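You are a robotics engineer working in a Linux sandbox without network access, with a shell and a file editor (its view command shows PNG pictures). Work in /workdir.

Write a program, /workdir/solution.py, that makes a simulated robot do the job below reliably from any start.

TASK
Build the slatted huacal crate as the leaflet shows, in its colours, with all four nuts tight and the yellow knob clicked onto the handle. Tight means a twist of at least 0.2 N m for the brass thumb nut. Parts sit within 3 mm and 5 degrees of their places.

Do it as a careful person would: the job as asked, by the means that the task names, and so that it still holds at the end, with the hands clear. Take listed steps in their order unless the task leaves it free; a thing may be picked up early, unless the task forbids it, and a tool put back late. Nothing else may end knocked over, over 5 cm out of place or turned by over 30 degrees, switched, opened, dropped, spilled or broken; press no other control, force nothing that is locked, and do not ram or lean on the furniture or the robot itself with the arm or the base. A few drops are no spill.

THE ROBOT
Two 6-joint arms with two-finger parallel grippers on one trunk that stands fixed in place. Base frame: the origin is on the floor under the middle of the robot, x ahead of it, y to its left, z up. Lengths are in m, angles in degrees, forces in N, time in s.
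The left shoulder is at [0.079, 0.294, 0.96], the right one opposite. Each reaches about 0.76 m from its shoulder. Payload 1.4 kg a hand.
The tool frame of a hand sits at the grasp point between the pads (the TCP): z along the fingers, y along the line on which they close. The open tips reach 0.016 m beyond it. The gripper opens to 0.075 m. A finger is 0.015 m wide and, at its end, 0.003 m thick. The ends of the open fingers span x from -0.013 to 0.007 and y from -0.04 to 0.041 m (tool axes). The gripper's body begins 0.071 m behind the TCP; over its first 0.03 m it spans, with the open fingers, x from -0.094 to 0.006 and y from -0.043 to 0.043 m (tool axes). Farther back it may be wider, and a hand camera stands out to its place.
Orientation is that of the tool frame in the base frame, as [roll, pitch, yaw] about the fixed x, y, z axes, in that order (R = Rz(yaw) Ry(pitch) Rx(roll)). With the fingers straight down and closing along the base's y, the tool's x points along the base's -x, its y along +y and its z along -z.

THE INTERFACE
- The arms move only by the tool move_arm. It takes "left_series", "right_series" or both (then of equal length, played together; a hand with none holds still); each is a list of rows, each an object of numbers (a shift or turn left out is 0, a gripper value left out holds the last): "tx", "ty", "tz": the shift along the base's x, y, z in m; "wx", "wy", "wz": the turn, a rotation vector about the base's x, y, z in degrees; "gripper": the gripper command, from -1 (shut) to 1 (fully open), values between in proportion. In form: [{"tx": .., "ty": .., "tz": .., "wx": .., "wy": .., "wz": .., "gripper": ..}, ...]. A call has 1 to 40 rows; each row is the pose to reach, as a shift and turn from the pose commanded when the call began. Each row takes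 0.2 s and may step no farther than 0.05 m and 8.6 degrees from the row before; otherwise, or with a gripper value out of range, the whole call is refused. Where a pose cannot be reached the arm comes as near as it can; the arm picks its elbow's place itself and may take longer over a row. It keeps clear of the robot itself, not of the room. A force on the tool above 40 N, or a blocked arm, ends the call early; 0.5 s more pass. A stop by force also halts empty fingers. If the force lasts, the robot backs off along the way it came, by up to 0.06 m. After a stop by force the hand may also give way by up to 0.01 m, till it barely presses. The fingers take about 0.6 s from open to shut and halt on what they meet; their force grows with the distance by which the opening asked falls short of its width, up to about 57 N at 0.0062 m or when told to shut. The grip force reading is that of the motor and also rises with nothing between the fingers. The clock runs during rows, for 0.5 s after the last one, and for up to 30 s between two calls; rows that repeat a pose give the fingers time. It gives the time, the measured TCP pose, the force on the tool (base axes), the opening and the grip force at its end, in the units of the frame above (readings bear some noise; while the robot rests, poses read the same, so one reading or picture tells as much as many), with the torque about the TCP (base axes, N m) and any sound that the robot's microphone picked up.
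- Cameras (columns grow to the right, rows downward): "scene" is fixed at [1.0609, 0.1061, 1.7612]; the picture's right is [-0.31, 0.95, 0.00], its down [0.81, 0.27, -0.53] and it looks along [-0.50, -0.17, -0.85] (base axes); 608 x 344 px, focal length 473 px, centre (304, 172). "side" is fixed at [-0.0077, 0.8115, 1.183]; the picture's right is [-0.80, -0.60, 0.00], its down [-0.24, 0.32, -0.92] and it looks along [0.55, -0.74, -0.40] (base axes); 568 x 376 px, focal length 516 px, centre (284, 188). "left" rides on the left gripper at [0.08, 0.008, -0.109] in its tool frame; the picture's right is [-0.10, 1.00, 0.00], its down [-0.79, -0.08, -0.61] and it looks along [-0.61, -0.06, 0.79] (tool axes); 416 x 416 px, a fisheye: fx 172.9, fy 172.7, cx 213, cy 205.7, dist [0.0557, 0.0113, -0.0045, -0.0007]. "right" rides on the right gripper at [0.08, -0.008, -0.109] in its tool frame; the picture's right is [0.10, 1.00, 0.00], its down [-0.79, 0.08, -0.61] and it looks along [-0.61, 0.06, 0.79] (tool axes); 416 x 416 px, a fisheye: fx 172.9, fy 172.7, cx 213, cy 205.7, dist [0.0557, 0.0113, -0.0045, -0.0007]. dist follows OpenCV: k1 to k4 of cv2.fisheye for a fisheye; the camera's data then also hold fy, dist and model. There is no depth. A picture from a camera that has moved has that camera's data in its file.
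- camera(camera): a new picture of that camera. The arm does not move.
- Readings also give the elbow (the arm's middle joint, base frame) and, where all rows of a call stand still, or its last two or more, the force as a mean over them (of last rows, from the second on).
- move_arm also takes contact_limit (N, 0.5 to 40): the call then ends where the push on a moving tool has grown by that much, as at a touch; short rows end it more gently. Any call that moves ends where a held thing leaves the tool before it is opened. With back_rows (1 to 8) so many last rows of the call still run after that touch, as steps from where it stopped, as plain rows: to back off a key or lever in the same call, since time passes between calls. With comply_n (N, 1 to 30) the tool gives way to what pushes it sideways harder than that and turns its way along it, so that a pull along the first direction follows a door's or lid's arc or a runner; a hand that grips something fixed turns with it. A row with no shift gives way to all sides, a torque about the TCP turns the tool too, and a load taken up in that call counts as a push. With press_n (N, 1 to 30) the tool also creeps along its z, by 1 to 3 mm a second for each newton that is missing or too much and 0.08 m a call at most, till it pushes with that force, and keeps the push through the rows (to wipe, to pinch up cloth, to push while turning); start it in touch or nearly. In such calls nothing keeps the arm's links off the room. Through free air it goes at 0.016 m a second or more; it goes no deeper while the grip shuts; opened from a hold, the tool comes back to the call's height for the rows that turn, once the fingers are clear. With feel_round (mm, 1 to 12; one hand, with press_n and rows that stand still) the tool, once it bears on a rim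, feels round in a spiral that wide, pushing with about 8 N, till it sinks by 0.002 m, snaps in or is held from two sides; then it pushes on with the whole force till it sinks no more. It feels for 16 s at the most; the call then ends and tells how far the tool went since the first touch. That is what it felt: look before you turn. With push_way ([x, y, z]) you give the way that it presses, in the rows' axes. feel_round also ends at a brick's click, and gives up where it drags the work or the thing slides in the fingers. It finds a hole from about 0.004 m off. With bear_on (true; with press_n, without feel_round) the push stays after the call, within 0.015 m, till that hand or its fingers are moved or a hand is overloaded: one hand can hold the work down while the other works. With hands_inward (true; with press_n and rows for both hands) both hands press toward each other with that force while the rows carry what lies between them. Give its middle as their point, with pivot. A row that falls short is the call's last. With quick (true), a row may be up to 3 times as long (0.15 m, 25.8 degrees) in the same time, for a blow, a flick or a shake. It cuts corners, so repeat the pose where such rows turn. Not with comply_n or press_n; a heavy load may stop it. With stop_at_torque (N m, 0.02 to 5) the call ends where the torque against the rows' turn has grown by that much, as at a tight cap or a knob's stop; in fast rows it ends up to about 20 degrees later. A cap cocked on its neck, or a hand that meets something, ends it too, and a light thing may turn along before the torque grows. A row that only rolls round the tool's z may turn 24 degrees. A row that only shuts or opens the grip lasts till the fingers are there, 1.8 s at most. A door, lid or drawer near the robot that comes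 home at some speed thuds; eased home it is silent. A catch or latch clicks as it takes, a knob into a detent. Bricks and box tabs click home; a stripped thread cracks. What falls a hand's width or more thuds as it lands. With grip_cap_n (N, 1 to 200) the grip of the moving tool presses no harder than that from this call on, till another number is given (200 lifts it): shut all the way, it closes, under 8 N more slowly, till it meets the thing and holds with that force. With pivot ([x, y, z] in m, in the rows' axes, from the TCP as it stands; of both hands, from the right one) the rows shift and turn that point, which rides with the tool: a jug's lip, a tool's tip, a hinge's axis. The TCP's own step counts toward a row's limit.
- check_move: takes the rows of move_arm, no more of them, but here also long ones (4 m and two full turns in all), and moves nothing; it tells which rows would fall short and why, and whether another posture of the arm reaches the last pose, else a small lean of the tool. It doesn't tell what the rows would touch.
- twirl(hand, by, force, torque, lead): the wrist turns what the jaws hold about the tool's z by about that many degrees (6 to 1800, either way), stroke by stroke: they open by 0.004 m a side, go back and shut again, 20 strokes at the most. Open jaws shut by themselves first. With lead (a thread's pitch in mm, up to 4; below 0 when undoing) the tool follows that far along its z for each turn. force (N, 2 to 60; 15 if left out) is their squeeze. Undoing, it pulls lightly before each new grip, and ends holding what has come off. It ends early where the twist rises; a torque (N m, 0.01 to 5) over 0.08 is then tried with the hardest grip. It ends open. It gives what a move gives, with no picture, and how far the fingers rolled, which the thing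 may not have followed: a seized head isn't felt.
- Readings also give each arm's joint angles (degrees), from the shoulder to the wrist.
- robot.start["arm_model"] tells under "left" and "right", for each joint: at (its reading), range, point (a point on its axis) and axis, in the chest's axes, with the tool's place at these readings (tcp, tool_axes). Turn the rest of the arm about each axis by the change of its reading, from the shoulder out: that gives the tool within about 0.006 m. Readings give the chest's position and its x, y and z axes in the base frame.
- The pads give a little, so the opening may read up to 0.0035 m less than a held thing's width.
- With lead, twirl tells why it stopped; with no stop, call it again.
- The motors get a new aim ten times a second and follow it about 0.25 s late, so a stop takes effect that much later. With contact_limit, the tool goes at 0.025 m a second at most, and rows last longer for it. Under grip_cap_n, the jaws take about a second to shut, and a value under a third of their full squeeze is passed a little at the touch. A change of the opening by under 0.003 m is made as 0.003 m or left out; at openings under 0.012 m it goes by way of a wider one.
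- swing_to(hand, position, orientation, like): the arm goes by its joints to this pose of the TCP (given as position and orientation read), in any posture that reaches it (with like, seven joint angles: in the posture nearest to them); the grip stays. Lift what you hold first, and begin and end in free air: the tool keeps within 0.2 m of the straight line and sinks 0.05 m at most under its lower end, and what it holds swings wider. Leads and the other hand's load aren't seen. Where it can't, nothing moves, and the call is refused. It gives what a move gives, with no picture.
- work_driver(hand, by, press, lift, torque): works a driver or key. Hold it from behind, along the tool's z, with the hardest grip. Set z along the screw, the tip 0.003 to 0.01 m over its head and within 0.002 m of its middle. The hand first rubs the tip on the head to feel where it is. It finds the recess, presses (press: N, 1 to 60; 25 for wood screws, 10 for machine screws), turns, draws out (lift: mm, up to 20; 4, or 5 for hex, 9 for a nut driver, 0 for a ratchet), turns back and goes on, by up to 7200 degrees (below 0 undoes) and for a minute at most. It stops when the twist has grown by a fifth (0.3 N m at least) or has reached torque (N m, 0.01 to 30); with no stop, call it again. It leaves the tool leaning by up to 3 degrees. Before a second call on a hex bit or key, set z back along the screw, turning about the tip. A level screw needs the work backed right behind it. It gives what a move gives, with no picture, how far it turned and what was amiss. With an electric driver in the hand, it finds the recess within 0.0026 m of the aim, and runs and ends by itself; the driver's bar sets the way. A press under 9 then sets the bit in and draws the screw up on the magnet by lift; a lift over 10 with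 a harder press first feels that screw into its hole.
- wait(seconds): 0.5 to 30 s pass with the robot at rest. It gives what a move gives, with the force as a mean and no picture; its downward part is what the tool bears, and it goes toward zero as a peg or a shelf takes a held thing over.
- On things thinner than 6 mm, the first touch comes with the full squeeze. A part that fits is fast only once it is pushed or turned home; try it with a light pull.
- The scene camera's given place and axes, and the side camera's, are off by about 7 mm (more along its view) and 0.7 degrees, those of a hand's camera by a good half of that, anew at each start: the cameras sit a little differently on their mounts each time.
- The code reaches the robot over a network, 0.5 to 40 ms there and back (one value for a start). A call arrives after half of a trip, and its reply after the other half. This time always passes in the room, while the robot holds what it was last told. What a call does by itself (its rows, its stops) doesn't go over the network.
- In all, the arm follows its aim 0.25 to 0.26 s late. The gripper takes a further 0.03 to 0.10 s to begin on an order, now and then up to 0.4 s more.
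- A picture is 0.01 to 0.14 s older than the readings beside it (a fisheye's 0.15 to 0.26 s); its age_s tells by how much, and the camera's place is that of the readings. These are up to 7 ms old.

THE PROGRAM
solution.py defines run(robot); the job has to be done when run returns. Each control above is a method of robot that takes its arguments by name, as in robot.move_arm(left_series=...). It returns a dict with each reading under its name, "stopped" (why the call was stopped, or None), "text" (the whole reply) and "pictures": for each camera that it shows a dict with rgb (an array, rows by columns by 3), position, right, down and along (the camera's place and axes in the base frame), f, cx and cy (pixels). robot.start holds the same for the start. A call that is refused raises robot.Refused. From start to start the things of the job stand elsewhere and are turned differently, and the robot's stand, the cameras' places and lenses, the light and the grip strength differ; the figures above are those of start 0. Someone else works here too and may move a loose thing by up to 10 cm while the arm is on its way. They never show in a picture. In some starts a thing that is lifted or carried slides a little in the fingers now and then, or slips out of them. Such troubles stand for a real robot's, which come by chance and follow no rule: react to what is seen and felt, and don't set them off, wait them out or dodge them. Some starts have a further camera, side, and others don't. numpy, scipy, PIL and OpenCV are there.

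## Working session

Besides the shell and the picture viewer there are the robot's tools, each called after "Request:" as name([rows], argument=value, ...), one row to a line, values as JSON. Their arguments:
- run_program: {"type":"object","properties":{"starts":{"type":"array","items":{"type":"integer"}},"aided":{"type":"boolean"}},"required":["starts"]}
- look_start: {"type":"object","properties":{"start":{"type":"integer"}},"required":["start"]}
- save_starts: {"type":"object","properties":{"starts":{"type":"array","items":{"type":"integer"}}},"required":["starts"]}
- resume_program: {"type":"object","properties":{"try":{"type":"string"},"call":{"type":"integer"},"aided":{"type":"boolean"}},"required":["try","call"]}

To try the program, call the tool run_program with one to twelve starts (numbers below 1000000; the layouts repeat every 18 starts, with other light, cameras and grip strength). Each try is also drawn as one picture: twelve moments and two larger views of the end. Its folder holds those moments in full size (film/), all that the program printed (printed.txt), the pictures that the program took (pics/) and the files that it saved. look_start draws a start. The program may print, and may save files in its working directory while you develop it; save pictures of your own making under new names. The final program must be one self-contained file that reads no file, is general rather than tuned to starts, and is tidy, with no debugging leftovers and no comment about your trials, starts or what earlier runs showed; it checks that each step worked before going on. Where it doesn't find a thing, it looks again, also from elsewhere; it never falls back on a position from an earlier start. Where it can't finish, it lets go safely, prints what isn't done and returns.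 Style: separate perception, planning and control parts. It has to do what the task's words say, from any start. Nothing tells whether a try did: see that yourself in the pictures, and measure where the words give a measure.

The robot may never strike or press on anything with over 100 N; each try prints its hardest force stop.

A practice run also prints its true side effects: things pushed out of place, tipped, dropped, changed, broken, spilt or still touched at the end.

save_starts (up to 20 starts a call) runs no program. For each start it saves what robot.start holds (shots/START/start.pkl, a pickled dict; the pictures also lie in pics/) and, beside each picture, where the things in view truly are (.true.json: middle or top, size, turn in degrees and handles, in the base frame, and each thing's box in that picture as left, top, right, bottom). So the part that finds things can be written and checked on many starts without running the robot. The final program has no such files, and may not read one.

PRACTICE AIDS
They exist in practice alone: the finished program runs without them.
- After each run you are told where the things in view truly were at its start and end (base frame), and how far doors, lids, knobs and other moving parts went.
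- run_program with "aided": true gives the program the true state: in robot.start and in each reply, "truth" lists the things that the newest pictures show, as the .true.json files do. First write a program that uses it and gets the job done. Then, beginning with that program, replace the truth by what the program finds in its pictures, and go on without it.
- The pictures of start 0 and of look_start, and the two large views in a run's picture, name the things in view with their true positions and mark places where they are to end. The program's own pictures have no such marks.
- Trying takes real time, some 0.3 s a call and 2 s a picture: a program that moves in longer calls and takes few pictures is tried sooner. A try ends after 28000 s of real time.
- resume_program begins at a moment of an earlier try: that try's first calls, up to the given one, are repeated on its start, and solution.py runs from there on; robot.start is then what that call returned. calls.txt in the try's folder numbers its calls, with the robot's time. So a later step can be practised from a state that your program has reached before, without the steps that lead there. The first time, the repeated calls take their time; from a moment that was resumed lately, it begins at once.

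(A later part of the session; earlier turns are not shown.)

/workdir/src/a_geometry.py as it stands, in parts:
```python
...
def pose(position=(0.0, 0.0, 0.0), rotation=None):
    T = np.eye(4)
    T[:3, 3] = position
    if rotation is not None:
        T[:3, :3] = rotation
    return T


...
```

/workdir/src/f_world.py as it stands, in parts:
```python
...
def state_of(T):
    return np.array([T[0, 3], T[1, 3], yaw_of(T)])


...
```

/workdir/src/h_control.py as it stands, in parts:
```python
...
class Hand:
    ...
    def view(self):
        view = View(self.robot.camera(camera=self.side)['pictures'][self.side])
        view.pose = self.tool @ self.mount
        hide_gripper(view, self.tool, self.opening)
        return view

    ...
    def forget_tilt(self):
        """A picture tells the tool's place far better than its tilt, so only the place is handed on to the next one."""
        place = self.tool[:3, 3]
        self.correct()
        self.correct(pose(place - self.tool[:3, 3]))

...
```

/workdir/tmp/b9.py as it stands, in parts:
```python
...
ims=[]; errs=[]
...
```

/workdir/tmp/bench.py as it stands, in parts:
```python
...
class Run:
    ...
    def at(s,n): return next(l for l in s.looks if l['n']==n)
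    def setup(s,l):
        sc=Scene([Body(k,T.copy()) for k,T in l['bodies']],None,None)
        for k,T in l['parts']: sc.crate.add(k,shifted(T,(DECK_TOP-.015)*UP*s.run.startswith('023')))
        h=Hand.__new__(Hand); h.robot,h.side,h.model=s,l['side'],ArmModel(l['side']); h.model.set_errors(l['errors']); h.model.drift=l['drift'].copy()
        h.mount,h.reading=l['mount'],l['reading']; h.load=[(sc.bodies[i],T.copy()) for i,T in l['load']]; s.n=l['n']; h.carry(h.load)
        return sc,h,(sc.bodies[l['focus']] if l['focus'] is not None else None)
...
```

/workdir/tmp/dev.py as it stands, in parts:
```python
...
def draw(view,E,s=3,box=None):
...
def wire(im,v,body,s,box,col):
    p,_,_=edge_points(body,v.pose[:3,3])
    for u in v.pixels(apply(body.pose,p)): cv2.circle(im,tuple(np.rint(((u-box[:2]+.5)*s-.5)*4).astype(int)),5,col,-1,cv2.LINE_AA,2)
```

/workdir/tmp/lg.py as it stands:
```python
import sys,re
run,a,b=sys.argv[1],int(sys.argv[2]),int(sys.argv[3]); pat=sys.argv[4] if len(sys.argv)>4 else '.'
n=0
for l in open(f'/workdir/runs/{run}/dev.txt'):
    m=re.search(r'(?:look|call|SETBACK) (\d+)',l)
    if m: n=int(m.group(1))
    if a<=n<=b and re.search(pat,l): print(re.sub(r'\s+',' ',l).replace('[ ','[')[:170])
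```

```bash
cd /workdir; cat src/d_vision.py; cat tmp/replay.py; ps aux | grep -i replay | head
```

```text
# --------------------------------------------------------------------------------------
# Perception: cameras and fitting shapes to pictures
# --------------------------------------------------------------------------------------

LUMA = np.array([0.299, 0.587, 0.114], np.float32)


class View:
    """One picture, its lens, and the camera's pose as given and as found."""

    def __init__(self, picture):
        self.rgb = np.asarray(picture['rgb'], np.float32)
        self.focal = np.array([picture['f'], picture.get('fy', picture['f'])])
        self.centre = np.array([picture['cx'], picture['cy']]) - 0.5
        self.dist = np.asarray(picture['dist']) if picture.get('model') == 'fisheye' else None
        u, _, vt = np.linalg.svd(np.column_stack([picture['right'], picture['down'], picture['along']]))
        self.given = pose(picture['position'], u @ vt)
        self.pose = self.given.copy()
        h, w = self.rgb.shape[:2]
        self.usable = np.zeros((h, w), np.uint8)
        self.usable[3:-3, 3:-3] = 1
        if self.dist is not None:
            v, u = np.mgrid[:h, :w]
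            self.usable[np.hypot(u - self.centre[0], v - self.centre[1]) > 0.485 * w] = 0
        self._balance()

    def _balance(self):
        """Take out brightness and colour cast: the table top gets its nominal colour."""
        x, y = np.mgrid[0.25:0.8:0.01, -0.65:0.65:0.01].reshape(2, -1)
        uv = self.pixels(np.column_stack([x, y, np.full(len(x), TABLE_Z)]))
        colours = self.sample(uv)[self.sees(uv)]
        r, g, b = colours.T
        colours = colours[(g > 1.1 * r) & (b > 0.78 * g) & (b < 1.08 * g) & (g > 45)]
        gain = COLOUR['table'] / np.median(colours, 0) if len(colours) > 30 else np.ones(3)
        self.ceiling = float(252 * gain.min())
        self.rgb = np.minimum(self.rgb * gain.astype(np.float32), self.ceiling)

    def _bend(self, theta):
        return theta * np.polyval(np.r_[self.dist[::-1], 1.0], theta * theta)

    def project(self, p):
        """Pixels of points given in the camera's frame."""
        if self.dist is None:
            return self.centre + self.focal * p[..., :2] / np.maximum(p[..., 2:], 1e-3)
        r = np.hypot(p[..., :1], p[..., 1:2]) + 1e-12
        return self.centre + self.focal * p[..., :2] * (self._bend(np.minimum(np.arctan2(r, p[..., 2:]), 1.5)) / r)

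    def pixels(self, points):
        return self.project(apply(inv(self.pose), points))

    def slopes(self, p):
        """Pixels, and how they move with the points (camera's frame)."""
        uv = self.project(p)
        return uv, np.stack([(self.project(p + 1e-5 * e) - uv) / 1e-5 for e in np.eye(3)], -1)

    def rays(self, uv):
        """Directions in the base frame."""
        xy = (np.asarray(uv, float) - self.centre) / self.focal
        if self.dist is None:
            d = unit(np.concatenate([xy, np.ones_like(xy[..., :1])], -1))
        else:
            r = norm(xy, axis=-1, keepdims=True) + 1e-12
            grid = np.linspace(0, 1.5, 600)
            theta = np.interp(r, self._bend(grid), grid)
            d = np.concatenate([xy / r * np.sin(theta), np.cos(theta)], -1)
        return d @ self.pose[:3, :3].T

    def on_plane(self, uv, z):
        d = self.rays(uv)
        return self.pose[:3, 3] + d * ((z - self.pose[2, 3]) / np.minimum(d[..., 2:], -1e-3))

    def sees(self, uv):
        h, w = self.usable.shape
        ij = np.rint(uv).astype(int)
        return self.usable[np.clip(ij[..., 1], 0, h - 1), np.clip(ij[..., 0], 0, w - 1)] > 0

    def sample(self, uv, image=None):
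        image = self.rgb if image is None else image
        if not uv.size:
            return np.zeros(uv.shape[:-1] + image.shape[2:], np.float32)
        grid = np.asarray(uv, np.float32).reshape(uv.shape[0], -1, 2)
        values = cv2.remap(image, grid, None, cv2.INTER_LINEAR, borderMode=cv2.BORDER_REPLICATE)
        return values.reshape(uv.shape[:-1] + image.shape[2:])


class Body:
    """A part, where it is believed to be and by how many quarter turns it has tipped. Its freedoms are in its own axes."""

    def __init__(self, kind, T, shape=None, tipped=0):
        self.kind, self.pose, self.tipped = kind, T, tipped
        self.shape = shape or (FALLEN[kind, tipped] if tipped else SHAPES[kind])
        self.doubt, self.parts, self.unsure = np.zeros(6), [], False

    def may_slide(self, distance, angle):
        self.doubt = np.array([distance, distance, 0.0, 0.0, 0.0, 0.0 if self.kind in ROUND and self.tipped != 1 else angle])
        return self

    @property
    def position(self):
        return self.pose[:3, 3]


def cast(origin, rays, bodies):
    """What each ray meets first: distance, a number for the face, the colour expected, the body."""
    n = len(rays)
    depth = (TABLE_Z - origin[2]) / np.minimum(rays[:, 2], -1e-3)
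    face, owner = np.zeros(n, int), np.full(n, -1)
    colour = np.tile(np.array(COLOUR['table'], float), (n, 1))
    number = 0
    for index, body in enumerate(bodies):
        R, towards = body.pose[:3, :3], body.position - origin
        near = np.flatnonzero(towards @ towards - np.maximum(rays @ towards, 0) ** 2 < (body.shape.radius + 0.003) ** 2)
        if not len(near):
            continue
        o, d = -towards @ R, rays[near] @ R
        d[d == 0] = 1e-9

        def enter(hit, t, normal, side, paint):
            hit = hit & (t > 0) & (t < depth[near])
            i = near[hit]
            depth[i], face[i], owner[i] = t[hit], number + side[hit], index
            colour[i] = np.outer(0.55 + 0.45 * np.maximum(normal[hit] @ R[2], 0), paint)

        for centre, half, paint in body.shape.boxes:
            middle, spread = (centre - o) / d, half / np.abs(d)
            side = (middle - spread).argmax(1)
            t = (middle - spread).max(1)
            number += 4
            enter(t < (middle + spread).min(1), t, -np.eye(3)[side] * np.sign(d), side, paint)
        for centre, axis, radius, half, paint, _ in body.shape.cylinders:
            oa, da = (o - centre) @ axis, d @ axis
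            op, dp = o - centre - oa * axis, d - np.outer(da, axis)
            a, b = 1 - da * da + 1e-12, dp @ op
            square = b * b - a * (op @ op - radius ** 2)
            root = np.sqrt(np.maximum(square, 0))
            wall, cap = (-b - root) / a, -oa / da - half / np.abs(da)
            t, side = np.maximum(wall, cap), (cap > wall).astype(int)
            normal = np.where(side[:, None], -np.outer(np.sign(da), axis), (op + t[:, None] * dp) / radius)
            number += 4
            enter((square > 0) & (t < np.minimum((root - b) / a, -oa / da + half / np.abs(da))), t, normal, side, paint)
        for centre, axis, radius in body.shape.holes:
            offset = o + depth[near, None] * d - centre
            i = near[(owner[near] == index) & (np.abs(offset @ axis) < 1e-4) & ((offset ** 2).sum(1) < radius ** 2)]
            number += 1
            face[i] = -number
            colour[i] *= 0.25
    return depth, face, colour, owner


def edge_points(body, eye):
    """Points (body's frame), tangents and kinds of the edges that face a camera at eye."""
    eye = apply(inv(body.pose), eye)
    e = body.shape.edges
    sight = unit(eye - e[:, :3])
    facing = np.maximum((sight * e[:, 6:9]).sum(1), (sight * e[:, 9:12]).sum(1))
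    e = e[facing > np.where(e[:, 12] == EDGE, 0.05, 0.25)]
    points, tangents, kinds = [e[:, :3]], [e[:, 3:6]], [e[:, 12]]
    for centre, axis, radius, half, _, count in body.shape.cylinders:
        out = eye - centre - ((eye - centre) @ axis) * axis
        c = radius / norm(out)
        if c < 0.8:
            along = centre + np.outer((2 * np.arange(count) + 1 - count) * half / count, axis)
            for side in (1, -1):
                points.append(along + radius * (c * unit(out) + side * math.sqrt(1 - c * c) * np.cross(axis, unit(out))))
                tangents.append(np.tile(axis, (count, 1)))
                kinds.append(np.full(count, EDGE))
    return np.vstack(points), np.vstack(tangents), np.concatenate(kinds).astype(int)


class Edges:
    """The edge points of some bodies that one view should show, and where it does show them."""

    def __init__(self, view, bodies, others=()):
        self.view, self.bodies = view, bodies
        eye = view.pose[:3, 3]
        parts = [edge_points(b, eye) for b in bodies]
        self.owner = np.concatenate([np.full(len(p[0]), i) for i, p in enumerate(parts)])
        self.local, self.tangent, self.kind = (np.concatenate([p[k] for p in parts]) for k in range(3))
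        self._keep(view.sees(view.pixels(self.points())))
        uv, normal = self._in_picture()
        probes = uv[:, None] + np.array([0, -0.7, 0.7, -2.8, 2.8])[:, None] * normal[:, None]
        depth, face, colour, owner = cast(eye, view.rays(probes).reshape(-1, 3), list(bodies) + list(others))
        depth, face, colour, owner = depth.reshape(-1, 5), face.reshape(-1, 5), colour.reshape(-1, 5, 3), owner.reshape(-1, 5)
        self.outer = owner[:, 1] != owner[:, 2]
        self.before, self.after = np.minimum(colour[:, 1], view.ceiling), np.minimum(colour[:, 2], view.ceiling)
        crowded = (face[:, 1] != face[:, 3]) | (face[:, 2] != face[:, 4])
        self.weight = np.where(self.kind == HOLE, 1.5, np.where(crowded, 0.35, 1.0))
        sight = self.points() - eye
        slant = np.maximum(norm(np.cross(unit(sight), self._turned(self.tangent)), axis=1, keepdims=True), 0.2)
        hidden = ((norm(sight, axis=1, keepdims=True) - depth[:, :3]) * slant > (0.0015, 0.008, 0.008)).any(1)
        plain = (norm(self.after - self.before, axis=1) > 25) | (self.kind == GROOVE)
        self._keep(plain & ~hidden & view.sees(probes[:, 3]) & view.sees(probes[:, 4]))

    def _keep(self, chosen):
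        for name in ('owner', 'local', 'tangent', 'kind', 'before', 'after', 'weight', 'outer'):
            if hasattr(self, name):
                setattr(self, name, getattr(self, name)[chosen])

    def _turned(self, vectors):
        return np.einsum('nij,nj->ni', np.array([b.pose[:3, :3] for b in self.bodies])[self.owner], vectors)

    def points(self):
        return self._turned(self.local) + np.array([b.position for b in self.bodies])[self.owner]

    def _in_picture(self):
        points = self.points()
        uv = self.view.pixels(points)
        along = unit(self.view.pixels(points + 1e-4 * self._turned(self.tangent)) - uv)
        return uv, along[:, ::-1] * (-1, 1)

    def search(self, reach):
        """Look up to reach pixels to each side of every point for the expected change of colour."""
        uv, self.normal = self._in_picture()
        self.target, self.found = uv, np.zeros(len(uv), bool)
        if not len(uv):
            return
        offsets = np.arange(-math.ceil(reach) - 2.5, math.ceil(reach) + 2.6, 0.5)
        line = uv[:, None] + offsets[:, None] * self.normal[:, None]
        aside = 0.7 * (self.normal[:, ::-1] * (1, -1))[:, None]
        profile = sum(self.view.sample(line + k * aside) for k in (-1, 0, 1)) / 3
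        change = self.after - self.before
        size = norm(change, axis=1, keepdims=True) + 1e-6
        step = profile[:, 5:-3] - profile[:, 3:-5] + 0.5 * (profile[:, 6:-2] - profile[:, 2:-6])
        response = (step * (change / size)[:, None]).sum(2) / (1.2 * size)
        luma = profile @ LUMA
        valley = (np.minimum(luma[:, :-8] + luma[:, 1:-7], luma[:, 8:] + luma[:, 7:-1]) / 2
                  - (luma[:, 3:-5] + 2 * luma[:, 4:-4] + luma[:, 5:-3]) / 4)
        groove = self.kind == GROOVE
        response[groove] = valley[groove] / 60
        offsets = offsets[5:-5]
        middle = response[:, 1:-1]
        peak = (middle >= response[:, :-2]) & (middle > response[:, 2:]) & self.view.sees(line[:, 5:-5])
        score = np.where(peak & (middle > 0.2), np.minimum(middle, 1.0) * np.exp(-0.7 * (offsets / reach) ** 2), 0)
        best, rows = score.argmax(1), np.arange(len(uv))
        a, b, c = (response[rows, best + k] for k in range(3))
        shift = offsets[best] + 0.25 * (a - c) / np.minimum(a - 2 * b + c, -1e-6)
        self.found = score[rows, best] > 0
        self.target = uv + np.where(self.found, shift, 0)[:, None] * self.normal

    def equations(self):
        """Misfits in pixels, and their slopes by the camera's and the owner's own six freedoms."""
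        view, T = self.view, self.view.pose
        p = apply(inv(T), self.points())
        uv, slopes = view.slopes(p)
        g = np.einsum('ni,nij->nj', self.normal, slopes)
        turns = np.array([b.pose[:3, :3] for b in self.bodies])[self.owner]
        h = np.einsum('nj,nji->ni', g @ T[:3, :3].T, turns)
        misfit = ((uv - self.target) * self.normal).sum(1)
        return misfit, np.hstack([-g, np.cross(g, p), h, np.cross(self.local, h)])

    def agreement(self, tolerance=1.0):
        """For each body: how many of its points fit, and how many should be seen."""
        good = self.found & (np.abs(self.equations()[0]) < tolerance)
        return (np.bincount(self.owner, good, len(self.bodies)), np.bincount(self.owner, None, len(self.bodies)))


class Outline(Edges):
    """Only the outline: brass in the shade of the hand shows nothing within it."""

    def __init__(self, view, bodies, others=()):
        super().__init__(view, bodies, others)
        self._keep(self.outer)


def own_step(A, B):
    """The step in A's own axes that takes it to B."""
    return difference(np.eye(4), inv(A) @ B)


def fit_views(views, shown, camera_spread, reaches, others=(), edge_type=Edges):
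    """Move the cameras (within their covariance) and the bodies (within their doubts) till the edges meet the pictures."""
    bodies = list(dict.fromkeys(body for group in shown for body in group))
    movers = list(views) + bodies
    priors = [m.pose.copy() for m in movers]
    spread = block_diag(camera_spread, *(np.diag(b.doubt ** 2) for b in bodies))
    free = np.flatnonzero(np.diag(spread) > 0)
    stiffness = np.linalg.inv(spread[np.ix_(free, free)])
    for round_, reach in enumerate(reaches):
        if round_ in (0, len(reaches) - 2):
            edges = [edge_type(view, group, others) for view, group in zip(views, shown)]
        for e in edges:
            e.search(reach)
        for scale in (0.6 * reach, 0.35 * reach, 0.3 * reach):
            information, pull = np.zeros_like(spread), np.zeros(len(spread))
            for k, e in enumerate(edges):
                misfit, slopes = e.equations()
                weight = e.found * e.weight / (1 + (misfit / scale) ** 2) ** 2 / 0.7 ** 2
                for i, body in enumerate(e.bodies):
                    own = e.owner == i
                    at = (6 * np.array([[k], [movers.index(body)]]) + np.arange(6)).ravel()
                    information[np.ix_(at, at)] += slopes[own].T @ (slopes[own] * weight[own, None])
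                    pull[at] += slopes[own].T @ (weight * misfit)[own]
            strayed = np.concatenate([own_step(p, m.pose) for p, m in zip(priors, movers)])[free]
            step = np.zeros(len(spread))
            step[free] = -np.linalg.solve(information[np.ix_(free, free)] + stiffness, pull[free] + stiffness @ strayed)
            for mover, s in zip(movers, step.reshape(-1, 6)):
                mover.pose = mover.pose @ pose(s[:3], rot(s[3:]))
    return edges


def fit(view, bodies, camera_doubt=(0, 0), reaches=(5, 3, 2, 1.5), others=(), edge_type=Edges):
    """The same for one view, whose camera is in doubt by a distance and an angle."""
    return fit_views([view], [bodies], np.diag(np.repeat(camera_doubt, 3) ** 2.0), reaches, others, edge_type)[0]


# --------------------------------------------------------------------------------------
# Perception: the hand in its own camera
# --------------------------------------------------------------------------------------

# A finger's outline (mm, from its pad): down its back, round the tip, up its inner edge.
FINGER_OUTLINE = np.array([(7.9, 19.0, -44.9), (8.0, 11.0, -26.3), (7.8, 6.3, -14.4), (7.6, 2.8, 6.2), (7.7, 1.7, 11.2),
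                           (6.3, 0.8, 14.0), (4.3, 0.3, 15.1), (-5.0, 0.1, 14.8), (-18.0, -0.1, -1.3),
                           (-55.9, 2.4, -44.2)]) / 1000
FINGER_ROOT = np.array([(-90, 2, -62), (8, 3, -66), (9, 23.5, -66), (9, 23.5, -56)]) / 1000


def fingers(points, opening):
    """The points of one finger, on both fingers."""
    return [(points + (0, opening / 2, 0)) * (1, side, 1) for side in (1, -1)]


class Silhouette(Edges):
    """An outline that nothing hides, dark on one side of its way and light on the other."""

    def __init__(self, view, bodies, others=()):
        self.view, self.bodies = view, bodies
        edges = bodies[0].shape.edges
        self.local, self.tangent, self.kind = edges[:, :3], edges[:, 3:6], edges[:, 12].astype(int)
        self.owner, self.weight = np.zeros(len(edges), int), np.ones(len(edges))
        self.before, self.after = np.full((len(edges), 3), 45.0), np.full((len(edges), 3), 95.0)


def outlined(T, outlines):
    shape = Shape()
    for outline in outlines:
        for a, b in zip(outline, outline[1:]):
            shape.line(a, b, (UP, UP), spacing=0.0015)
    return Body('outline', T, shape.done())


def camera_mount(view, tool, opening):
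    """The camera's true pose on the hand, from where its picture shows both open fingers."""
    one, other = fingers(FINGER_OUTLINE, opening)
    hand, fits = outlined(tool, [one, other[::-1]]), []
    for shift in itertools.product((0, 0.006, -0.006), (0, 0.006, -0.006), (0, 0.009, -0.009)):
        view.pose = view.given @ pose(shift)
        (matched,), (shown,) = fit(view, [hand], (0.003, 0.005), (9, 7, 5, 3, 2, 1.5), edge_type=Silhouette).agreement()
        fits.append((min(matched, 0.85 * shown), view.pose))
    return inv(tool) @ max(fits, key=lambda pair: pair[0])[1]


def tip_shift(view, rod):
    """How far the held rod's tip is from where it is thought to be, by its round end against the dark lug."""
    expected = rod.pose @ pose(ROD_TIP)
    tip = outlined(expected, [[ROD_R * rot_x(a)[:, 2] for a in np.radians(np.arange(-110, 111, 10))]])
    tip.doubt[1:3] = 0.004
    matched, shown = fit(view, [tip], reaches=(4, 2.5, 1.5, 1.5), edge_type=Silhouette).agreement()
    log('      tip', (own_step(expected, tip.pose)[[2, 1]] * 1e3).round(1), matched, shown)  # dev
    return own_step(expected, tip.pose)[:3] * (matched[0] > 0.8 * shown[0])


def hide_gripper(view, tool, opening):
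    """Mark the part of a hand camera's picture that the gripper covers."""
    mask = np.zeros_like(view.usable)
    palm = [(0.008, y, -0.054) for y in np.linspace(-0.045, 0.045, 7)] + [(0.03, 0.07, -0.16), (0.03, -0.07, -0.16)]
    for outline in fingers(np.vstack([FINGER_OUTLINE, FINGER_ROOT]), opening) + [np.array(palm)]:
        cv2.fillPoly(mask, [np.rint(view.pixels(apply(tool, outline))).astype(np.int32)], 1)
    view.usable[cv2.dilate(mask, np.ones((5, 5))) > 0] = 0
"""replay a run with its own solution.py; record the state before each look"""
import os,sys,pickle,time
os.environ.setdefault('OPENBLAS_NUM_THREADS','1')
import cv2, numpy as np
run=sys.argv[1]; d=f'/workdir/bench/{run}'; os.makedirs(d,exist_ok=True); os.chdir(d)
f=open(f'/workdir/runs/{run}/log.pkl','rb')
class End(BaseException): pass
def nxt():
    try: n,name,kw,r=pickle.load(f)
    except EOFError: raise End()
    for p in r.get('pictures',{}).values(): p['rgb']=cv2.imdecode(p.pop('png'),1)
    return name,r
class Robot:
    class Refused(Exception): pass
    def __init__(s): s.start=nxt()[1]; s.n=0
    def __getattr__(s,name):
        def call(**kw):
            k,r=nxt(); s.n+=1
            if k!=name: print('diverged',s.n,k,name); raise End()
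            return r
        return call
G={'__name__':'sol'}; exec(compile(open(f'/workdir/runs/{run}/solution.py').read(),'sol','exec'),G)
G['Rec']=lambda r:r; G['dump_state']=lambda *a:None
out=[]; look=G['Scene'].look
def rec(self,hand,focus=None):
    B=self.bodies; fr=sys._getframe(1); chain=[]
    while fr and len(chain)<6: chain.append(fr.f_code.co_name); fr=fr.f_back
    out.append(dict(n=hand.robot.n+1,side=hand.side,focus=B.index(focus) if focus in B else None,errors=hand.model.errors.copy(),drift=hand.model.drift.copy(),mount=hand.mount,
        reading={k:v for k,v in hand.reading.items() if k not in('pictures','text','truth')},load=[(B.index(b),T.copy()) for b,T in hand.load],bodies=[(b.kind,b.pose.copy()) for b in B],parts=list(self.crate.parts),chain=chain))
    v=look(self,hand,focus); out[-1].update(after=(hand.tool,self.crate.pose.copy(),[b.pose.copy() for b,_ in hand.load])); return v
G['Scene'].look=rec
try: G['run'](Robot())
except End: pass
pickle.dump(out,open('looks.pkl','wb')); print(run,len(out),out[-1]['n'],time.process_time())
agent     3144  0.0  0.0   4320  2788 ?        S    09:59   0:00 grep -i replay
```

```bash
cd /workdir; cat src/c_parts.py; cat src/h_control.py
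```

```text
# --------------------------------------------------------------------------------------
# The parts of the kit
# --------------------------------------------------------------------------------------

COLOUR = {'table': (105, 138, 130), 'wood': (213, 188, 129), 'red': (198, 73, 71), 'white': (246, 254, 242),
          'green': (88, 170, 92), 'blue': (55, 92, 154), 'steel': (120, 125, 115), 'thread': (190, 195, 195),
          'brass': (140, 118, 38), 'yellow': (210, 190, 45), 'rod': (144, 103, 69)}

TABLE_Z = 0.74
SLAT_W, SLAT_H = 0.022, 0.014
POST_X, POST_Y, POST_R, POST_TOP, THREAD = 0.095, 0.062, 0.004, 0.127, 0.013
HOLE_R, SLAT_END = 0.0047, 0.013
DECK_TOP, DECK_H, DECK_RIM, PLANK_GAP = 0.016, 0.008, 0.011, 0.002
LUG_W, LUG_T, LUG_TOP, EYE_Z, EYE_R = 0.034, 0.014, 0.066, 0.05, 0.0068
NUT_R, NUT_H, NUT_HEAD, NUT_COLLAR_R, NUT_BORE = 0.013, 0.013, 0.008, 0.007, 0.004
PITCH, NUT_TRAVEL = 0.00125, 0.007
KNOB_R, KNOB_H, KNOB_CAP_R, KNOB_CAP_H = 0.0118, 0.0145, 0.009, 0.003
ROD_R, ROD_L, HEAD_R, HEAD_L, ROD_Z = 0.006, 0.232, 0.012, 0.016, 0.0173
ROD_TIP, ROD_END = np.array([(ROD_L / 2, 0, ROD_Z), (-ROD_L / 2, 0, ROD_Z)])
REST_L, REST_W, REST_H, REST_BLOCK, REST_TOP = 0.156, 0.04, 0.004, 0.016, 0.018

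KIT = {'floor': 1, 'short': 6, 'red': 2, 'white': 2, 'green': 2, 'blue': 2, 'nut': 4, 'rod': 1, 'knob': 1, 'rest': 1}
LAYERS = ('short', 'red', 'short', 'white', 'short', 'green', 'blue')
ROUND = ('nut', 'knob')
EYE_HEIGHT, LUG_FACE = DECK_TOP + (len(LAYERS) - 1) * SLAT_H + EYE_Z, POST_X + LUG_T / 2
EDGE, HOLE, GROOVE = 0, 1, 2


class Shape:
    """Solids that hide things, and the points on their edges that a camera can follow."""

    def __init__(self):
        self.boxes, self.cylinders, self.holes, self._edges = [], [], [], []

    def line(self, a, b, faces, kind=EDGE, spacing=0.005):
        a, b = np.asarray(a, float), np.asarray(b, float)
        n = max(1, round(float(norm(b - a)) / spacing))
        for t in (np.arange(n) + 0.5) / n:
            self._edges.append([*(a + t * (b - a)), *unit(b - a), *faces[0], *faces[1], kind])

    def circle(self, centre, axis, radius, kind, count):
        axis = np.asarray(axis, float)
        u = np.roll(np.abs(axis), 1)
        v = np.cross(axis, u)
        for a in (np.arange(count) + 0.5) * 2 * math.pi / count:
            out = u * math.cos(a) + v * math.sin(a)
            self._edges.append([*(centre + radius * out), *np.cross(out, axis), *axis,
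                                *(axis if kind == HOLE else out), kind])

    def box(self, centre, size, colour, edges=True):
        centre, half, e = np.asarray(centre, float), np.asarray(size) / 2, np.eye(3)
        self.boxes.append((centre, half, COLOUR[colour]))
        for i, j, k in ((0, 1, 2), (1, 2, 0), (2, 0, 1)) if edges else ():
            for sj, sk in ((1, 1), (1, -1), (-1, 1), (-1, -1)):
                middle = centre + sj * half[j] * e[j] + sk * half[k] * e[k]
                self.line(middle - half[i] * e[i], middle + half[i] * e[i], (sj * e[j], sk * e[k]))

    def cylinder(self, centre, axis, radius, length, colour, rims=(1, -1), spacing=0.005):
        centre, axis = np.asarray(centre, float), np.asarray(axis, float)
        self.cylinders.append((centre, axis, radius, length / 2, COLOUR[colour], max(2, round(length / spacing))))
        for end in rims:
            self.circle(centre + end * axis * length / 2, end * axis, radius, EDGE, 12 if radius < 0.007 else 24)

    def hole(self, centre, axis, radius):
        self.holes.append((np.asarray(centre, float), np.asarray(axis, float), radius))
        self.circle(np.asarray(centre, float), axis, radius, HOLE, 16)

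    def done(self):
        self.edges = np.array(self._edges)
        self.radius = norm(self.edges[:, :3], axis=1).max()
        return self

    def joined(self, other, T):
        """This shape and another one that is set square to it."""
        s, R = Shape(), np.rint(T[:3, :3])
        s.boxes = self.boxes + [(apply(T, c), np.abs(R) @ half, paint) for c, half, paint in other.boxes]
        s.cylinders = self.cylinders + [(apply(T, c), R @ axis, *more) for c, axis, *more in other.cylinders]
        s.holes = self.holes + [(apply(T, c), R @ axis, radius) for c, axis, radius in other.holes]
        s._edges = self._edges + [[*apply(T, e[:3]), *(e[3:12].reshape(3, 3) @ R.T).ravel(), e[12]] for e in other.edges]
        return s.done()


def slat_shape(half_span, colour, lug=False):
    s = Shape()
    s.box((0, 0, SLAT_H / 2), (2 * (half_span + SLAT_END), SLAT_W, SLAT_H), colour)
    for end in (1, -1):
        s.hole((end * half_span, 0, SLAT_H), UP, HOLE_R)
    if lug:
        s.box((0, 0, (SLAT_H + LUG_TOP) / 2), (LUG_W, LUG_T, LUG_TOP - SLAT_H), colour)
        for face in (1, -1):
            s.hole((0, face * LUG_T / 2, EYE_Z), (0, face, 0), EYE_R)
    return s.done()


def floor_shape():
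    s = Shape()
    length, width = 2 * (POST_X + DECK_RIM), 2 * (POST_Y + DECK_RIM)
    s.box((0, 0, DECK_TOP - DECK_H / 2), (length, width, DECK_H), 'wood')
    for k in (-1.5, -0.5, 0.5, 1.5):
        y = k * (width + PLANK_GAP) / 5
        s.line((-length / 2, y, DECK_TOP), (length / 2, y, DECK_TOP), (UP, UP), GROOVE, 0.008)
    shaft = POST_TOP - THREAD - DECK_TOP
    for x in (POST_X, -POST_X):
        for y in (POST_Y, -POST_Y):
            s.cylinder((x, y, DECK_TOP + shaft / 2), UP, POST_R, shaft, 'steel', ())
            s.cylinder((x, y, POST_TOP - THREAD / 2), UP, POST_R, THREAD, 'thread', (), 0.003)
    return s.done()


def nut_shape():
    s = Shape()
    s.cylinder((0, 0, NUT_H - NUT_HEAD / 2), UP, NUT_R, NUT_HEAD, 'brass')
    s.cylinder((0, 0, (NUT_H - NUT_HEAD) / 2), UP, NUT_COLLAR_R, NUT_H - NUT_HEAD, 'brass', ())
    s.hole((0, 0, NUT_H), UP, NUT_BORE)
    return s.done()


def knob_shape():
    s = Shape()
    s.cylinder((0, 0, KNOB_H / 2), UP, KNOB_R, KNOB_H, 'yellow')
    s.cylinder((0, 0, KNOB_H + KNOB_CAP_H / 2), UP, KNOB_CAP_R, KNOB_CAP_H, 'yellow', ())
    return s.done()


def rod_shape():
    """Along x, the tip ahead."""
    s = Shape()
    s.cylinder((HEAD_L / 2, 0, ROD_Z), (1, 0, 0), ROD_R, ROD_L - HEAD_L, 'rod', (1,))
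    s.cylinder(((HEAD_L - ROD_L) / 2, 0, ROD_Z), (1, 0, 0), HEAD_R, HEAD_L, 'rod', spacing=0.003)
    return s.done()


def rest_shape():
    s = Shape()
    s.box((0, 0, REST_H / 2), (REST_L, REST_W, REST_H), 'wood')
    cheek = REST_W / 2 - ROD_R - 0.001
    for x in (1, -1):
        for y in (1, -1):
            s.box((x * (REST_L - REST_BLOCK) / 2, y * (REST_W - cheek) / 2, (REST_H + REST_TOP) / 2),
                  (REST_BLOCK, cheek, REST_TOP - REST_H), 'wood')
    return s.done()


def kit_shapes():
    shapes = {colour: slat_shape(POST_X, colour) for colour in ('red', 'white', 'green')}
    shapes.update(short=slat_shape(POST_Y, 'wood'), blue=slat_shape(POST_Y, 'blue', True), floor=floor_shape(),
                  nut=nut_shape(), knob=knob_shape(), rod=rod_shape(), rest=rest_shape())
    return shapes


SHAPES = kit_shapes()


def tipped_over(shape, angle):
    """The pose of a shape that is turned about its x axis and just touches the ground."""
    R = rot_x(angle)
    lows = [c @ R[2] - half @ np.abs(R[2]) for c, half, _ in shape.boxes]
    lows += [c @ R[2] - half * abs(axis @ R[2]) - r * norm(np.cross(axis, R[2])) for c, axis, r, half, *_ in shape.cylinders]
    return pose((0, -R[1, 2] * SLAT_H / 2, -min(lows)), R)


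def fallen_shape(kind, quarters):
    """A part on its side or upside down; a round one then shows its underside."""
    s = Shape().joined(SHAPES[kind], np.eye(4))
    if kind in ROUND:
        s.hole((0, 0, 0), -UP, NUT_BORE if kind == 'nut' else ROD_R)
    if kind == 'nut':
        s.circle(np.zeros(3), -UP, NUT_COLLAR_R, EDGE, 16)
    return Shape().joined(s.done(), tipped_over(s, quarters * math.pi / 2))


FALLEN = {(kind, quarters): fallen_shape(kind, quarters) for kind in LAYERS + ROUND for quarters in range(1, 2 + (kind in ROUND))}


def leads(kind):
    """The points of a part that go ahead when it is fitted, and axes whose z points back along its way."""
    if kind == 'rod':
        return ROD_TIP[None], rot_y(-math.pi / 2)
    return np.array([centre * (1, 1, 0) for centre, axis, _ in SHAPES[kind].holes if axis[2]] or [np.zeros(3)]), np.eye(3)


def swung(shift):
    """The change of the rod's pose that shifts its tip so, while its head only follows lengthwise."""
    return pose(ROD_END + shift * (1, 0, 0), rot(np.cross((1, 0, 0), shift) / ROD_L)) @ pose(-ROD_END)


def lead_offsets(body, goal):
    """How far a part's leading points are from where they'd be at a pose: two ways across its way, and back along it."""
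    points, axes = leads(body.kind)
    return (apply(inv(goal) @ body.pose, points) - points) @ axes


# --------------------------------------------------------------------------------------
# Control: one arm
# --------------------------------------------------------------------------------------

FULL_OPENING = 0.075


def ran_through(reading):
    return not reading['stopped'] and 'as far as the arm can' not in reading['text']


def heard(reading, sound):
    return sound in str(reading.get('heard', ''))


def move_together(hands, aims):
    """Take both hands' commands evenly to new poses in the same time."""
    steps = [difference(hand.aim, aim) for hand, aim in zip(hands, aims)]
    count = min(30, max(len(line(hand.aim, aim, 0.008, 0.03)) for hand, aim in zip(hands, aims)))
    series = {}
    for hand, step in zip(hands, steps):
        series.update(hand.rows([displaced(hand.aim, step * min(1, k / count)) for k in range(1, count + 3)]))
    reading = hands[0].robot.move_arm(**series)
    for hand, aim in zip(hands, aims):
        hand.take_reading(reading, aim if ran_through(reading) else None)
    return reading


class Hand:
    """Moves the true tool along poses, making up for the soft joints, and keeps track of what it holds."""

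    def __init__(self, robot, side):
        self.robot, self.side, self.model = robot, side, ArmModel(side)
        self.reading = robot.start
        self.aim = self._read_pose()
        self.lag = np.zeros(6)
        self.mount = camera_mount(View(robot.start['pictures'][side]), self.aim, self.opening)
        self.load, self.grasp, self.shut, self.errand = [], None, False, self.aim

    def _read_pose(self):
        turn = Rotation.from_euler('xyz', self.reading[self.side + '_orientation'], degrees=True)
        return pose(self.reading[self.side + '_position'], turn.as_matrix())

    @property
    def joints(self):
        return self.model.chain.inverse(self._read_pose(), or_stretched=True)

    @property
    def tool(self):
        return self.model.tool(self.joints)

    @property
    def opening(self):
        return self.reading[self.side + '_grip_width']

    @property
    def force(self):
        return np.array(self.reading[self.side + '_force'])

    @property
    def torque(self):
        return np.array(self.reading[self.side + '_torque'])

    def view(self):
        view = View(self.robot.camera(camera=self.side)['pictures'][self.side])
        view.pose = self.tool @ self.mount
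        hide_gripper(view, self.tool, self.opening)
        return view

    def take_reading(self, reading, aim=None):
        """Without an aim, the call has ended somewhere on its way and the arm rests there."""
        self.reading = reading
        self.aim = displaced(self._read_pose(), self.lag) if aim is None else aim
        self.carry(self.load)

    def carry(self, load):
        """The bodies that go with the tool, each with its pose in the tool's frame; the gripped one first."""
        self.load = load
        for body, hold in load:
            body.pose = self.tool @ hold

    @property
    def hold(self):
        return self.load[0][1]

    def correct(self, change=None):
        """Add what a picture says about the tool's pose here, or forget all that on leaving for elsewhere."""
        self.model.drift = np.eye(4) if change is None else change @ self.model.drift
        self.carry(self.load)

    def forget_tilt(self):
        """A picture tells the tool's place far better than its tilt, so only the place is handed on to the next one."""
        place = self.tool[:3, 3]
        self.correct()
        self.correct(pose(place - self.tool[:3, 3]))

    def rows(self, aims, opening=None):
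        rows = []
        for aim in aims:
            step = difference(self.aim, aim)
            rows.append(dict(zip(('tx', 'ty', 'tz', 'wx', 'wy', 'wz'), np.r_[step[:3], np.degrees(step[3:])].tolist())))
            if opening is not None:
                rows[-1]['gripper'] = float(np.clip(2 * opening / FULL_OPENING - 1, -1, 1))
        return {self.side + '_series': rows}

    def _send(self, aims, opening=None, **options):
        reading = self.robot.move_arm(**self.rows(aims, opening), **options)
        self.take_reading(reading, aims[-1] if ran_through(reading) else None)
        return not reading['stopped'] and norm(difference(self.aim, aims[-1]) * np.repeat([1, 0.1], 3)) < 0.01

    def _nominal(self, T):
        q = self.model.joints(T)
        if np.isnan(q).any():
            raise Setback('a pose is out of reach')
        return self.model.chain.forward(q)

    def follow(self, poses, touching=False, **options):
        """One row for each pose. What a free move ends short by is added to the next ones."""
        aims = [self.aim]
        for T in poses:
            aims += list(line(aims[-1], displaced(self._nominal(T), self.lag), 0.048, math.radians(25 if 'quick' in options else 8.4)))
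        for first in range(1, len(aims), 20):
            if not self._send(aims[first:first + 20], **options):
                return False
        if not touching:
            self.lag += 0.7 * difference(self._read_pose(), self._nominal(poses[-1]))
        return True

    def must_follow(self, poses, **options):
        if not self.follow(poses, **options):
            raise Setback(f'the {self.side} arm was stopped: {self.reading["stopped"] or "out of reach"}')

    def move(self, T, pace=0.02, **options):
        self.must_follow([*line(self.tool, T, pace, 5 * pace), T], **options)

    def settle(self, T, tolerance=0.001, tries=4):
        for _ in range(tries):
            error = difference(self.tool, T)
            if norm(error[:3]) < tolerance and norm(error[3:]) < 8 * tolerance:
                return
            self.must_follow([T, T])

    def approach(self, T, tolerance=0.0007):
        """Bring the load to a pose always from the same side: the first joint has play that its reading doesn't show."""
        aside = 0.005 * self.model.sign * rot_z(self.model.bearing(T[:3, 3]))[:, 1]
        for _ in range(2):
            self.must_follow([shifted(T, k * aside) for k in (1, 1, 0.5, 0.2, 0, 0)])
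            if norm(lead_offsets(self.load[0][0], T @ self.hold)[:, :2], axis=1).max() < tolerance:
                return

    def grip(self, opening, force=200):
        self.shut = opening == 0
        self._send([self.aim], opening, grip_cap_n=force)
        if self.shut:
            self._send([self.aim] * 2)
```

```bash
cd /workdir; cat tmp/dev.py | head -60; python3 tmp/lg.py 030_start64 440 530 | cut -c1-220 | head -80
```

```text
import pickle, glob, json, sys, time, os
os.environ.setdefault('OPENBLAS_NUM_THREADS','1')
for f in sorted(glob.glob('/workdir/src/[a-z]_*.py')): exec(compile(open(f).read(),f,'exec'))
sys.path.insert(0,'/workdir/tmp'); from mont import mont
np.set_printoptions(precision=3,suppress=True,linewidth=170)
def load(run):
    out=[]; f=open(f'/workdir/runs/{run}/log.pkl','rb')
    while True:
        try: out.append(pickle.load(f))
        except EOFError: break
    files=sorted(glob.glob(f'/workdir/runs/{run}/pics/*.png')); cams={}
    for p in files: cams.setdefault(p.split('_')[-1][:-4],[]).append(p)
    last=None
    for e in out:
        n,name,kw,r=e[:4]
        if 'left_position' in r: last=r
        r['last']=last
        for c,p in r.get('pictures',{}).items():
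            if 'png' in p: p['rgb']=cv2.imdecode(p['png'],1)
            else: p['file']=cams[c].pop(0); p['rgb']=cv2.imread(p['file'])[...,::-1]
    return out
def rp(r,side): return pose(r[side+'_position'],Rotation.from_euler('xyz',r[side+'_orientation'],degrees=True).as_matrix())
def truth_bodies(s):
    th={}
    for f in glob.glob(f'/workdir/shots/{s%18}/pics/*.true.json'):
        for t in json.load(open(f))['things']: th[(t['name'],tuple(t['centre']))]=t
    out=[]
    for t in th.values():
        k={'huacal':'floor','wooden':'rod'}.get(t['name'].split()[0],t['name'].split()[0]); yaw=t['yaw']-(90 if k=='rod' else 0)
        out.append(Body(k,pose([*t['centre'][:2],TABLE_Z],rot_z(np.radians(yaw)))))
    return out
def draw(view,E,s=3,box=None):
    im=cv2.resize(np.clip(view.rgb[...,::-1],0,255).astype(np.uint8),None,fx=s,fy=s,interpolation=cv2.INTER_CUBIC)
    if E is not None and len(E.owner):
        uv=view.pixels(E.points()); m=np.abs(E.equations()[0]) if hasattr(E,'found') else np.zeros(len(uv))
        for i,p in enumerate(uv):
            ok=(E.found[i] and m[i]<1) if hasattr(E,'found') else True
            cv2.circle(im,tuple(np.rint(((p+.5)*s-.5)*4).astype(int)),4,(255,0,255) if ok else (0,255,255),-1,cv2.LINE_AA,2)
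    if box is not None: im=im[int(box[1]*s):int(box[3]*s),int(box[0]*s):int(box[2]*s)]
    return im
def crude_mask(v):
    dark=(v.rgb.max(2)<75)&(np.ptp(v.rgb,axis=2)<22); dark[:172]=0; dark[:, :90]=0; dark[:,345:]=0
    dark=cv2.morphologyEx(dark.astype(np.uint8),cv2.MORPH_OPEN,np.ones((3,3))); dark[272:,90:345]=1
    v.usable[cv2.dilate(dark,np.ones((5,5)))>0]=0
def log(*a): print(*a)
class _R:
    n=0; start={'time_s':0}
def state(run,n):
    exec(open('/workdir/exp/run2.py').read().split('_run, _step')[0],globals())
    return load_state(_R(),f'/workdir/runs/{run}/state_{n}.pkl')
def view_at(L,n,hand):
    e=[e for e in L if e[0]==n][0]; hand.reading=e[3]['last']
    v=View(e[3]['pictures'][hand.side]); v.pose=hand.tool@hand.mount; hide_gripper(v,hand.tool,hand.opening); return v
def wire(im,v,body,s,box,col):
    p,_,_=edge_points(body,v.pose[:3,3])
    for u in v.pixels(apply(body.pose,p)): cv2.circle(im,tuple(np.rint(((u-box[:2]+.5)*s-.5)*4).astype(int)),5,col,-1,cv2.LINE_AA,2)
 look 440 [-0.7 0.6 0.9] 0.15 *flo345/549 
 load 79/94 79/94 [-0.1 -0. -0.2] [-0. -0. 0.] 
 over [-3.1 1.4 -0.6 -3.1 1.9 2.9] 
 look 443 [0.1 0.1 -0.2] 0.16 *flo343/560 
 load 88/94 88/94 [-0. 0.1 -0.2] [-0. 0. 0.] 
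 over [0.6 -1.7 2.9 0.6 -1.4 3.6] 
 look 446 [0.4 0. -0.6] 0.13 *flo342/573 
 load 75/94 75/94 [-0.1 0.1 -0.2] [-0. -0. 0.2] 
 over [-1. 1.2 -0.1 -1. 0.6 -0.5] 
 look 449 [-0. 0.3 -0. ] 0.13 *flo335/548 
 load 86/94 86/94 [-0. -0.1 -0.2] [0. 0. -0.1] 
 over [-0.6 -1.5 0.1 -0.6 -0.5 -0.4] 
 look 452 [-0.4 0.5 0.1] 0.1 *flo336/554 
 load 87/94 87/94 [-0. 0. -0.1] [0. -0. -0.] 
 over [0.2 -0.6 -0.2 0.2 -0.8 -0.2] 
 look 454 [0.1 -0.1 -0.2] 0.12 *flo347/571 
 load 88/94 88/94 [-0. 0. -0.1] [0. -0. 0.] 
 peck [1.8 0. ] [1. -0.4 -8.4 1. -0.5 -7.7] [-0.2 0. 0.1] 
 down 0 [-15.3 -16.5] [0. -0. -1.] 
 led 0.0 [-0.1 -0. 4.1 -0.1 -0.9 3.5] 
 look 462 [-0.1 -0.7 0.3] 0.09 *flo477/692 
== step call 462 cpu 48 t 672.8 
pick right short [0.551 -0.113 0.74 ] grasp 0.014 18.0 True t 570.4 
 look 465 [-0.2 -1.5 0.2] 0.08 flo11/21 *sho109/110 
 look 468 [0.8 0.1 -0.1] 0.13 flo0/0 *sho106/110 
 at [0.5 -0.4 1.4] 
 width 0.0211 0.022 
thread right short [-0.095 0. 0.072] t 693.6 
 by colour [0.012 -0.012 -0.04 ] 
 refound blue [0.3565 -0.1823 0.74 ] [array([0.33 , -0.3032, 0.74 ]), array([0.3654, -0.1744, 0.74 ])] 
 refound blue [0.3225 -0.3147 0.74 ] [array([0.3305, -0.3034, 0.74 ])] 
 look 480 [1. -4.7 5.4] 0.69 *flo365/668 
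 load 45/63 45/63 [-0.2 -0. -0. ] [0. 0. 0.1] 
SETBACK 480 the floor part is not where it was 
== step call 480 cpu 49 t 697.0 
put right short [0.24 -0.08 0.742] 90.0 
 gone blue [0.365 -0.174 0.74 ] 
 look 483 [-0.3 3.7 -2.8] 0.13 flo183/626 
 load 69/78 69/78 [0.1 -0. -0.1] [-0. 0. -0.1] 
 look 490 [-0.6 -2.2 2.4] 0.16 flo200/561 *sho108/110 
== step call 490 cpu 52 t 712.7 
pick right short [0.243 -0.08 0.74 ] grasp 0.0 18.0 True t 712.7 
 look 492 [-0.1 -0.2 0.4] 0.05 flo191/535 *sho109/110 
 look 494 [-0. -0.1 0.3] 0.24 flo177/462 *sho102/110 
 at [-0.1 -0.3 0.1] 
 width 0.0211 0.022 
thread right short [-0.095 0. 0.072] t 724.4 
 refound blue [0.3303 -0.3038 0.74 ] [array([0.3236, -0.3164, 0.74 ]), array([0.3581, -0.1835, 0.74 ])] 
 look 504 [0.4 1. -0. ] 0.13 *flo389/709 
 load 51/70 51/70 [0. 0.1 -0.2] [0. 0. 0.] 
 found blue [0.358 -0.1834 0.74 ] tipped 0 unsure False 
 over [-1.1 3.1 23. -1.1 1.2 22.8] 
 look 507 [-1.3 0.2 0.7] 0.1 *flo400/716 
 load 52/69 52/69 [0. 0. -0.1] [-0. 0. -0.] 
 over [0.8 -0.4 2.6 0.8 0.4 2.3] 
 look 510 [-0. -0.7 0.2] 0.07 *flo389/708 
 load 54/69 54/69 [0.1 -0. -0.1] [-0. -0. -0.] 
 over [-0. 0.5 -0.7 -0. 0.4 -1. ] 
 peck [0. 0.] [1.5 1.3 -0. 1.5 1.5 -1.1] [-0.1 0. 7. ] 
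 look 513 [0.5 -0. -0.1] 0.1 *flo400/709 
 load 54/69 54/69 [0. 0. -0.1] [0. -0. 0.] 
 over [-0.2 0.2 0.7 -0.2 0.2 0.9] 
 peck [1.8 0. ] [3. 1.6 0.8 3. 1.7 -1. ] [0. -0.7 7.7] 
 peck [-1.8 0. ] [-2.5 -0.6 -8.6 -2.5 -0.4 -8.3] [0.5 -1. 0.3] 
 down 0 [-12.4 -12.1] [1. 1. 0.] 
 led 0.0 [-1. -0.7 2.2 -1. -1.2 2.5] 
 by colour [0. 0.012 0. ] 
 look 525 [1. -0.5 0.3] 0.12 *flo601/859 
== step call 525 cpu 55 t 764.0 
pick right short [0.682 -0.371 0.74 ] grasp 0.0 39.0 True t 764.0 
 look 527 [-1.2 -2.2 0.4] 0.13 flo0/0 *sho109/110 
 look 529 [0.7 0.5 -0.4] 0.16 flo0/0 *sho108/110 
 at [-0.5 0.2 0.9] 
 width 0.0211 0.022 
thread right short [0.095 0. 0.072] t 779.9 
```

```bash
cd /workdir; cat > tmp/c1.py <<'E'
exec(open('/workdir/tmp/bench.py').read())
R=Run(sys.argv[1]); ims=[]
for n in map(int,sys.argv[2:]):
    l=R.at(n); sc,h,f=R.setup(l); h.forget_tilt(); v=h.view(); s=2; box=np.array([0,0,416,416])
    im=draw(v,None,s); wire(im,v,sc.crate,s,box,(255,0,255)); ims.append(im)
    print(n,'prior',state_of(sc.crate.pose),'after',state_of(l['after'][1]), 'cam',(v.pose[:3,3]))
    im=draw(v,None,s); v.pose=l['after'][0]@h.mount; sc.crate.pose=l['after'][1]; wire(im,v,sc.crate,s,box,(0,255,255)); ims.append(im)
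cv2.imwrite('/workdir/tmp/a.png',np.vstack([np.hstack(ims[i:i+2]) for i in range(0,len(ims),2)]))
E
python3 tmp/c1.py 030_start64 480 504
```

```text
480 prior [0.364 0.028 1.541] after [0.371 0.012 1.545] cam [ 0.26  -0.076  0.987]
504 prior [0.363 0.012 1.549] after [0.365 0.014 1.544] cam [ 0.251 -0.086  0.996]
```

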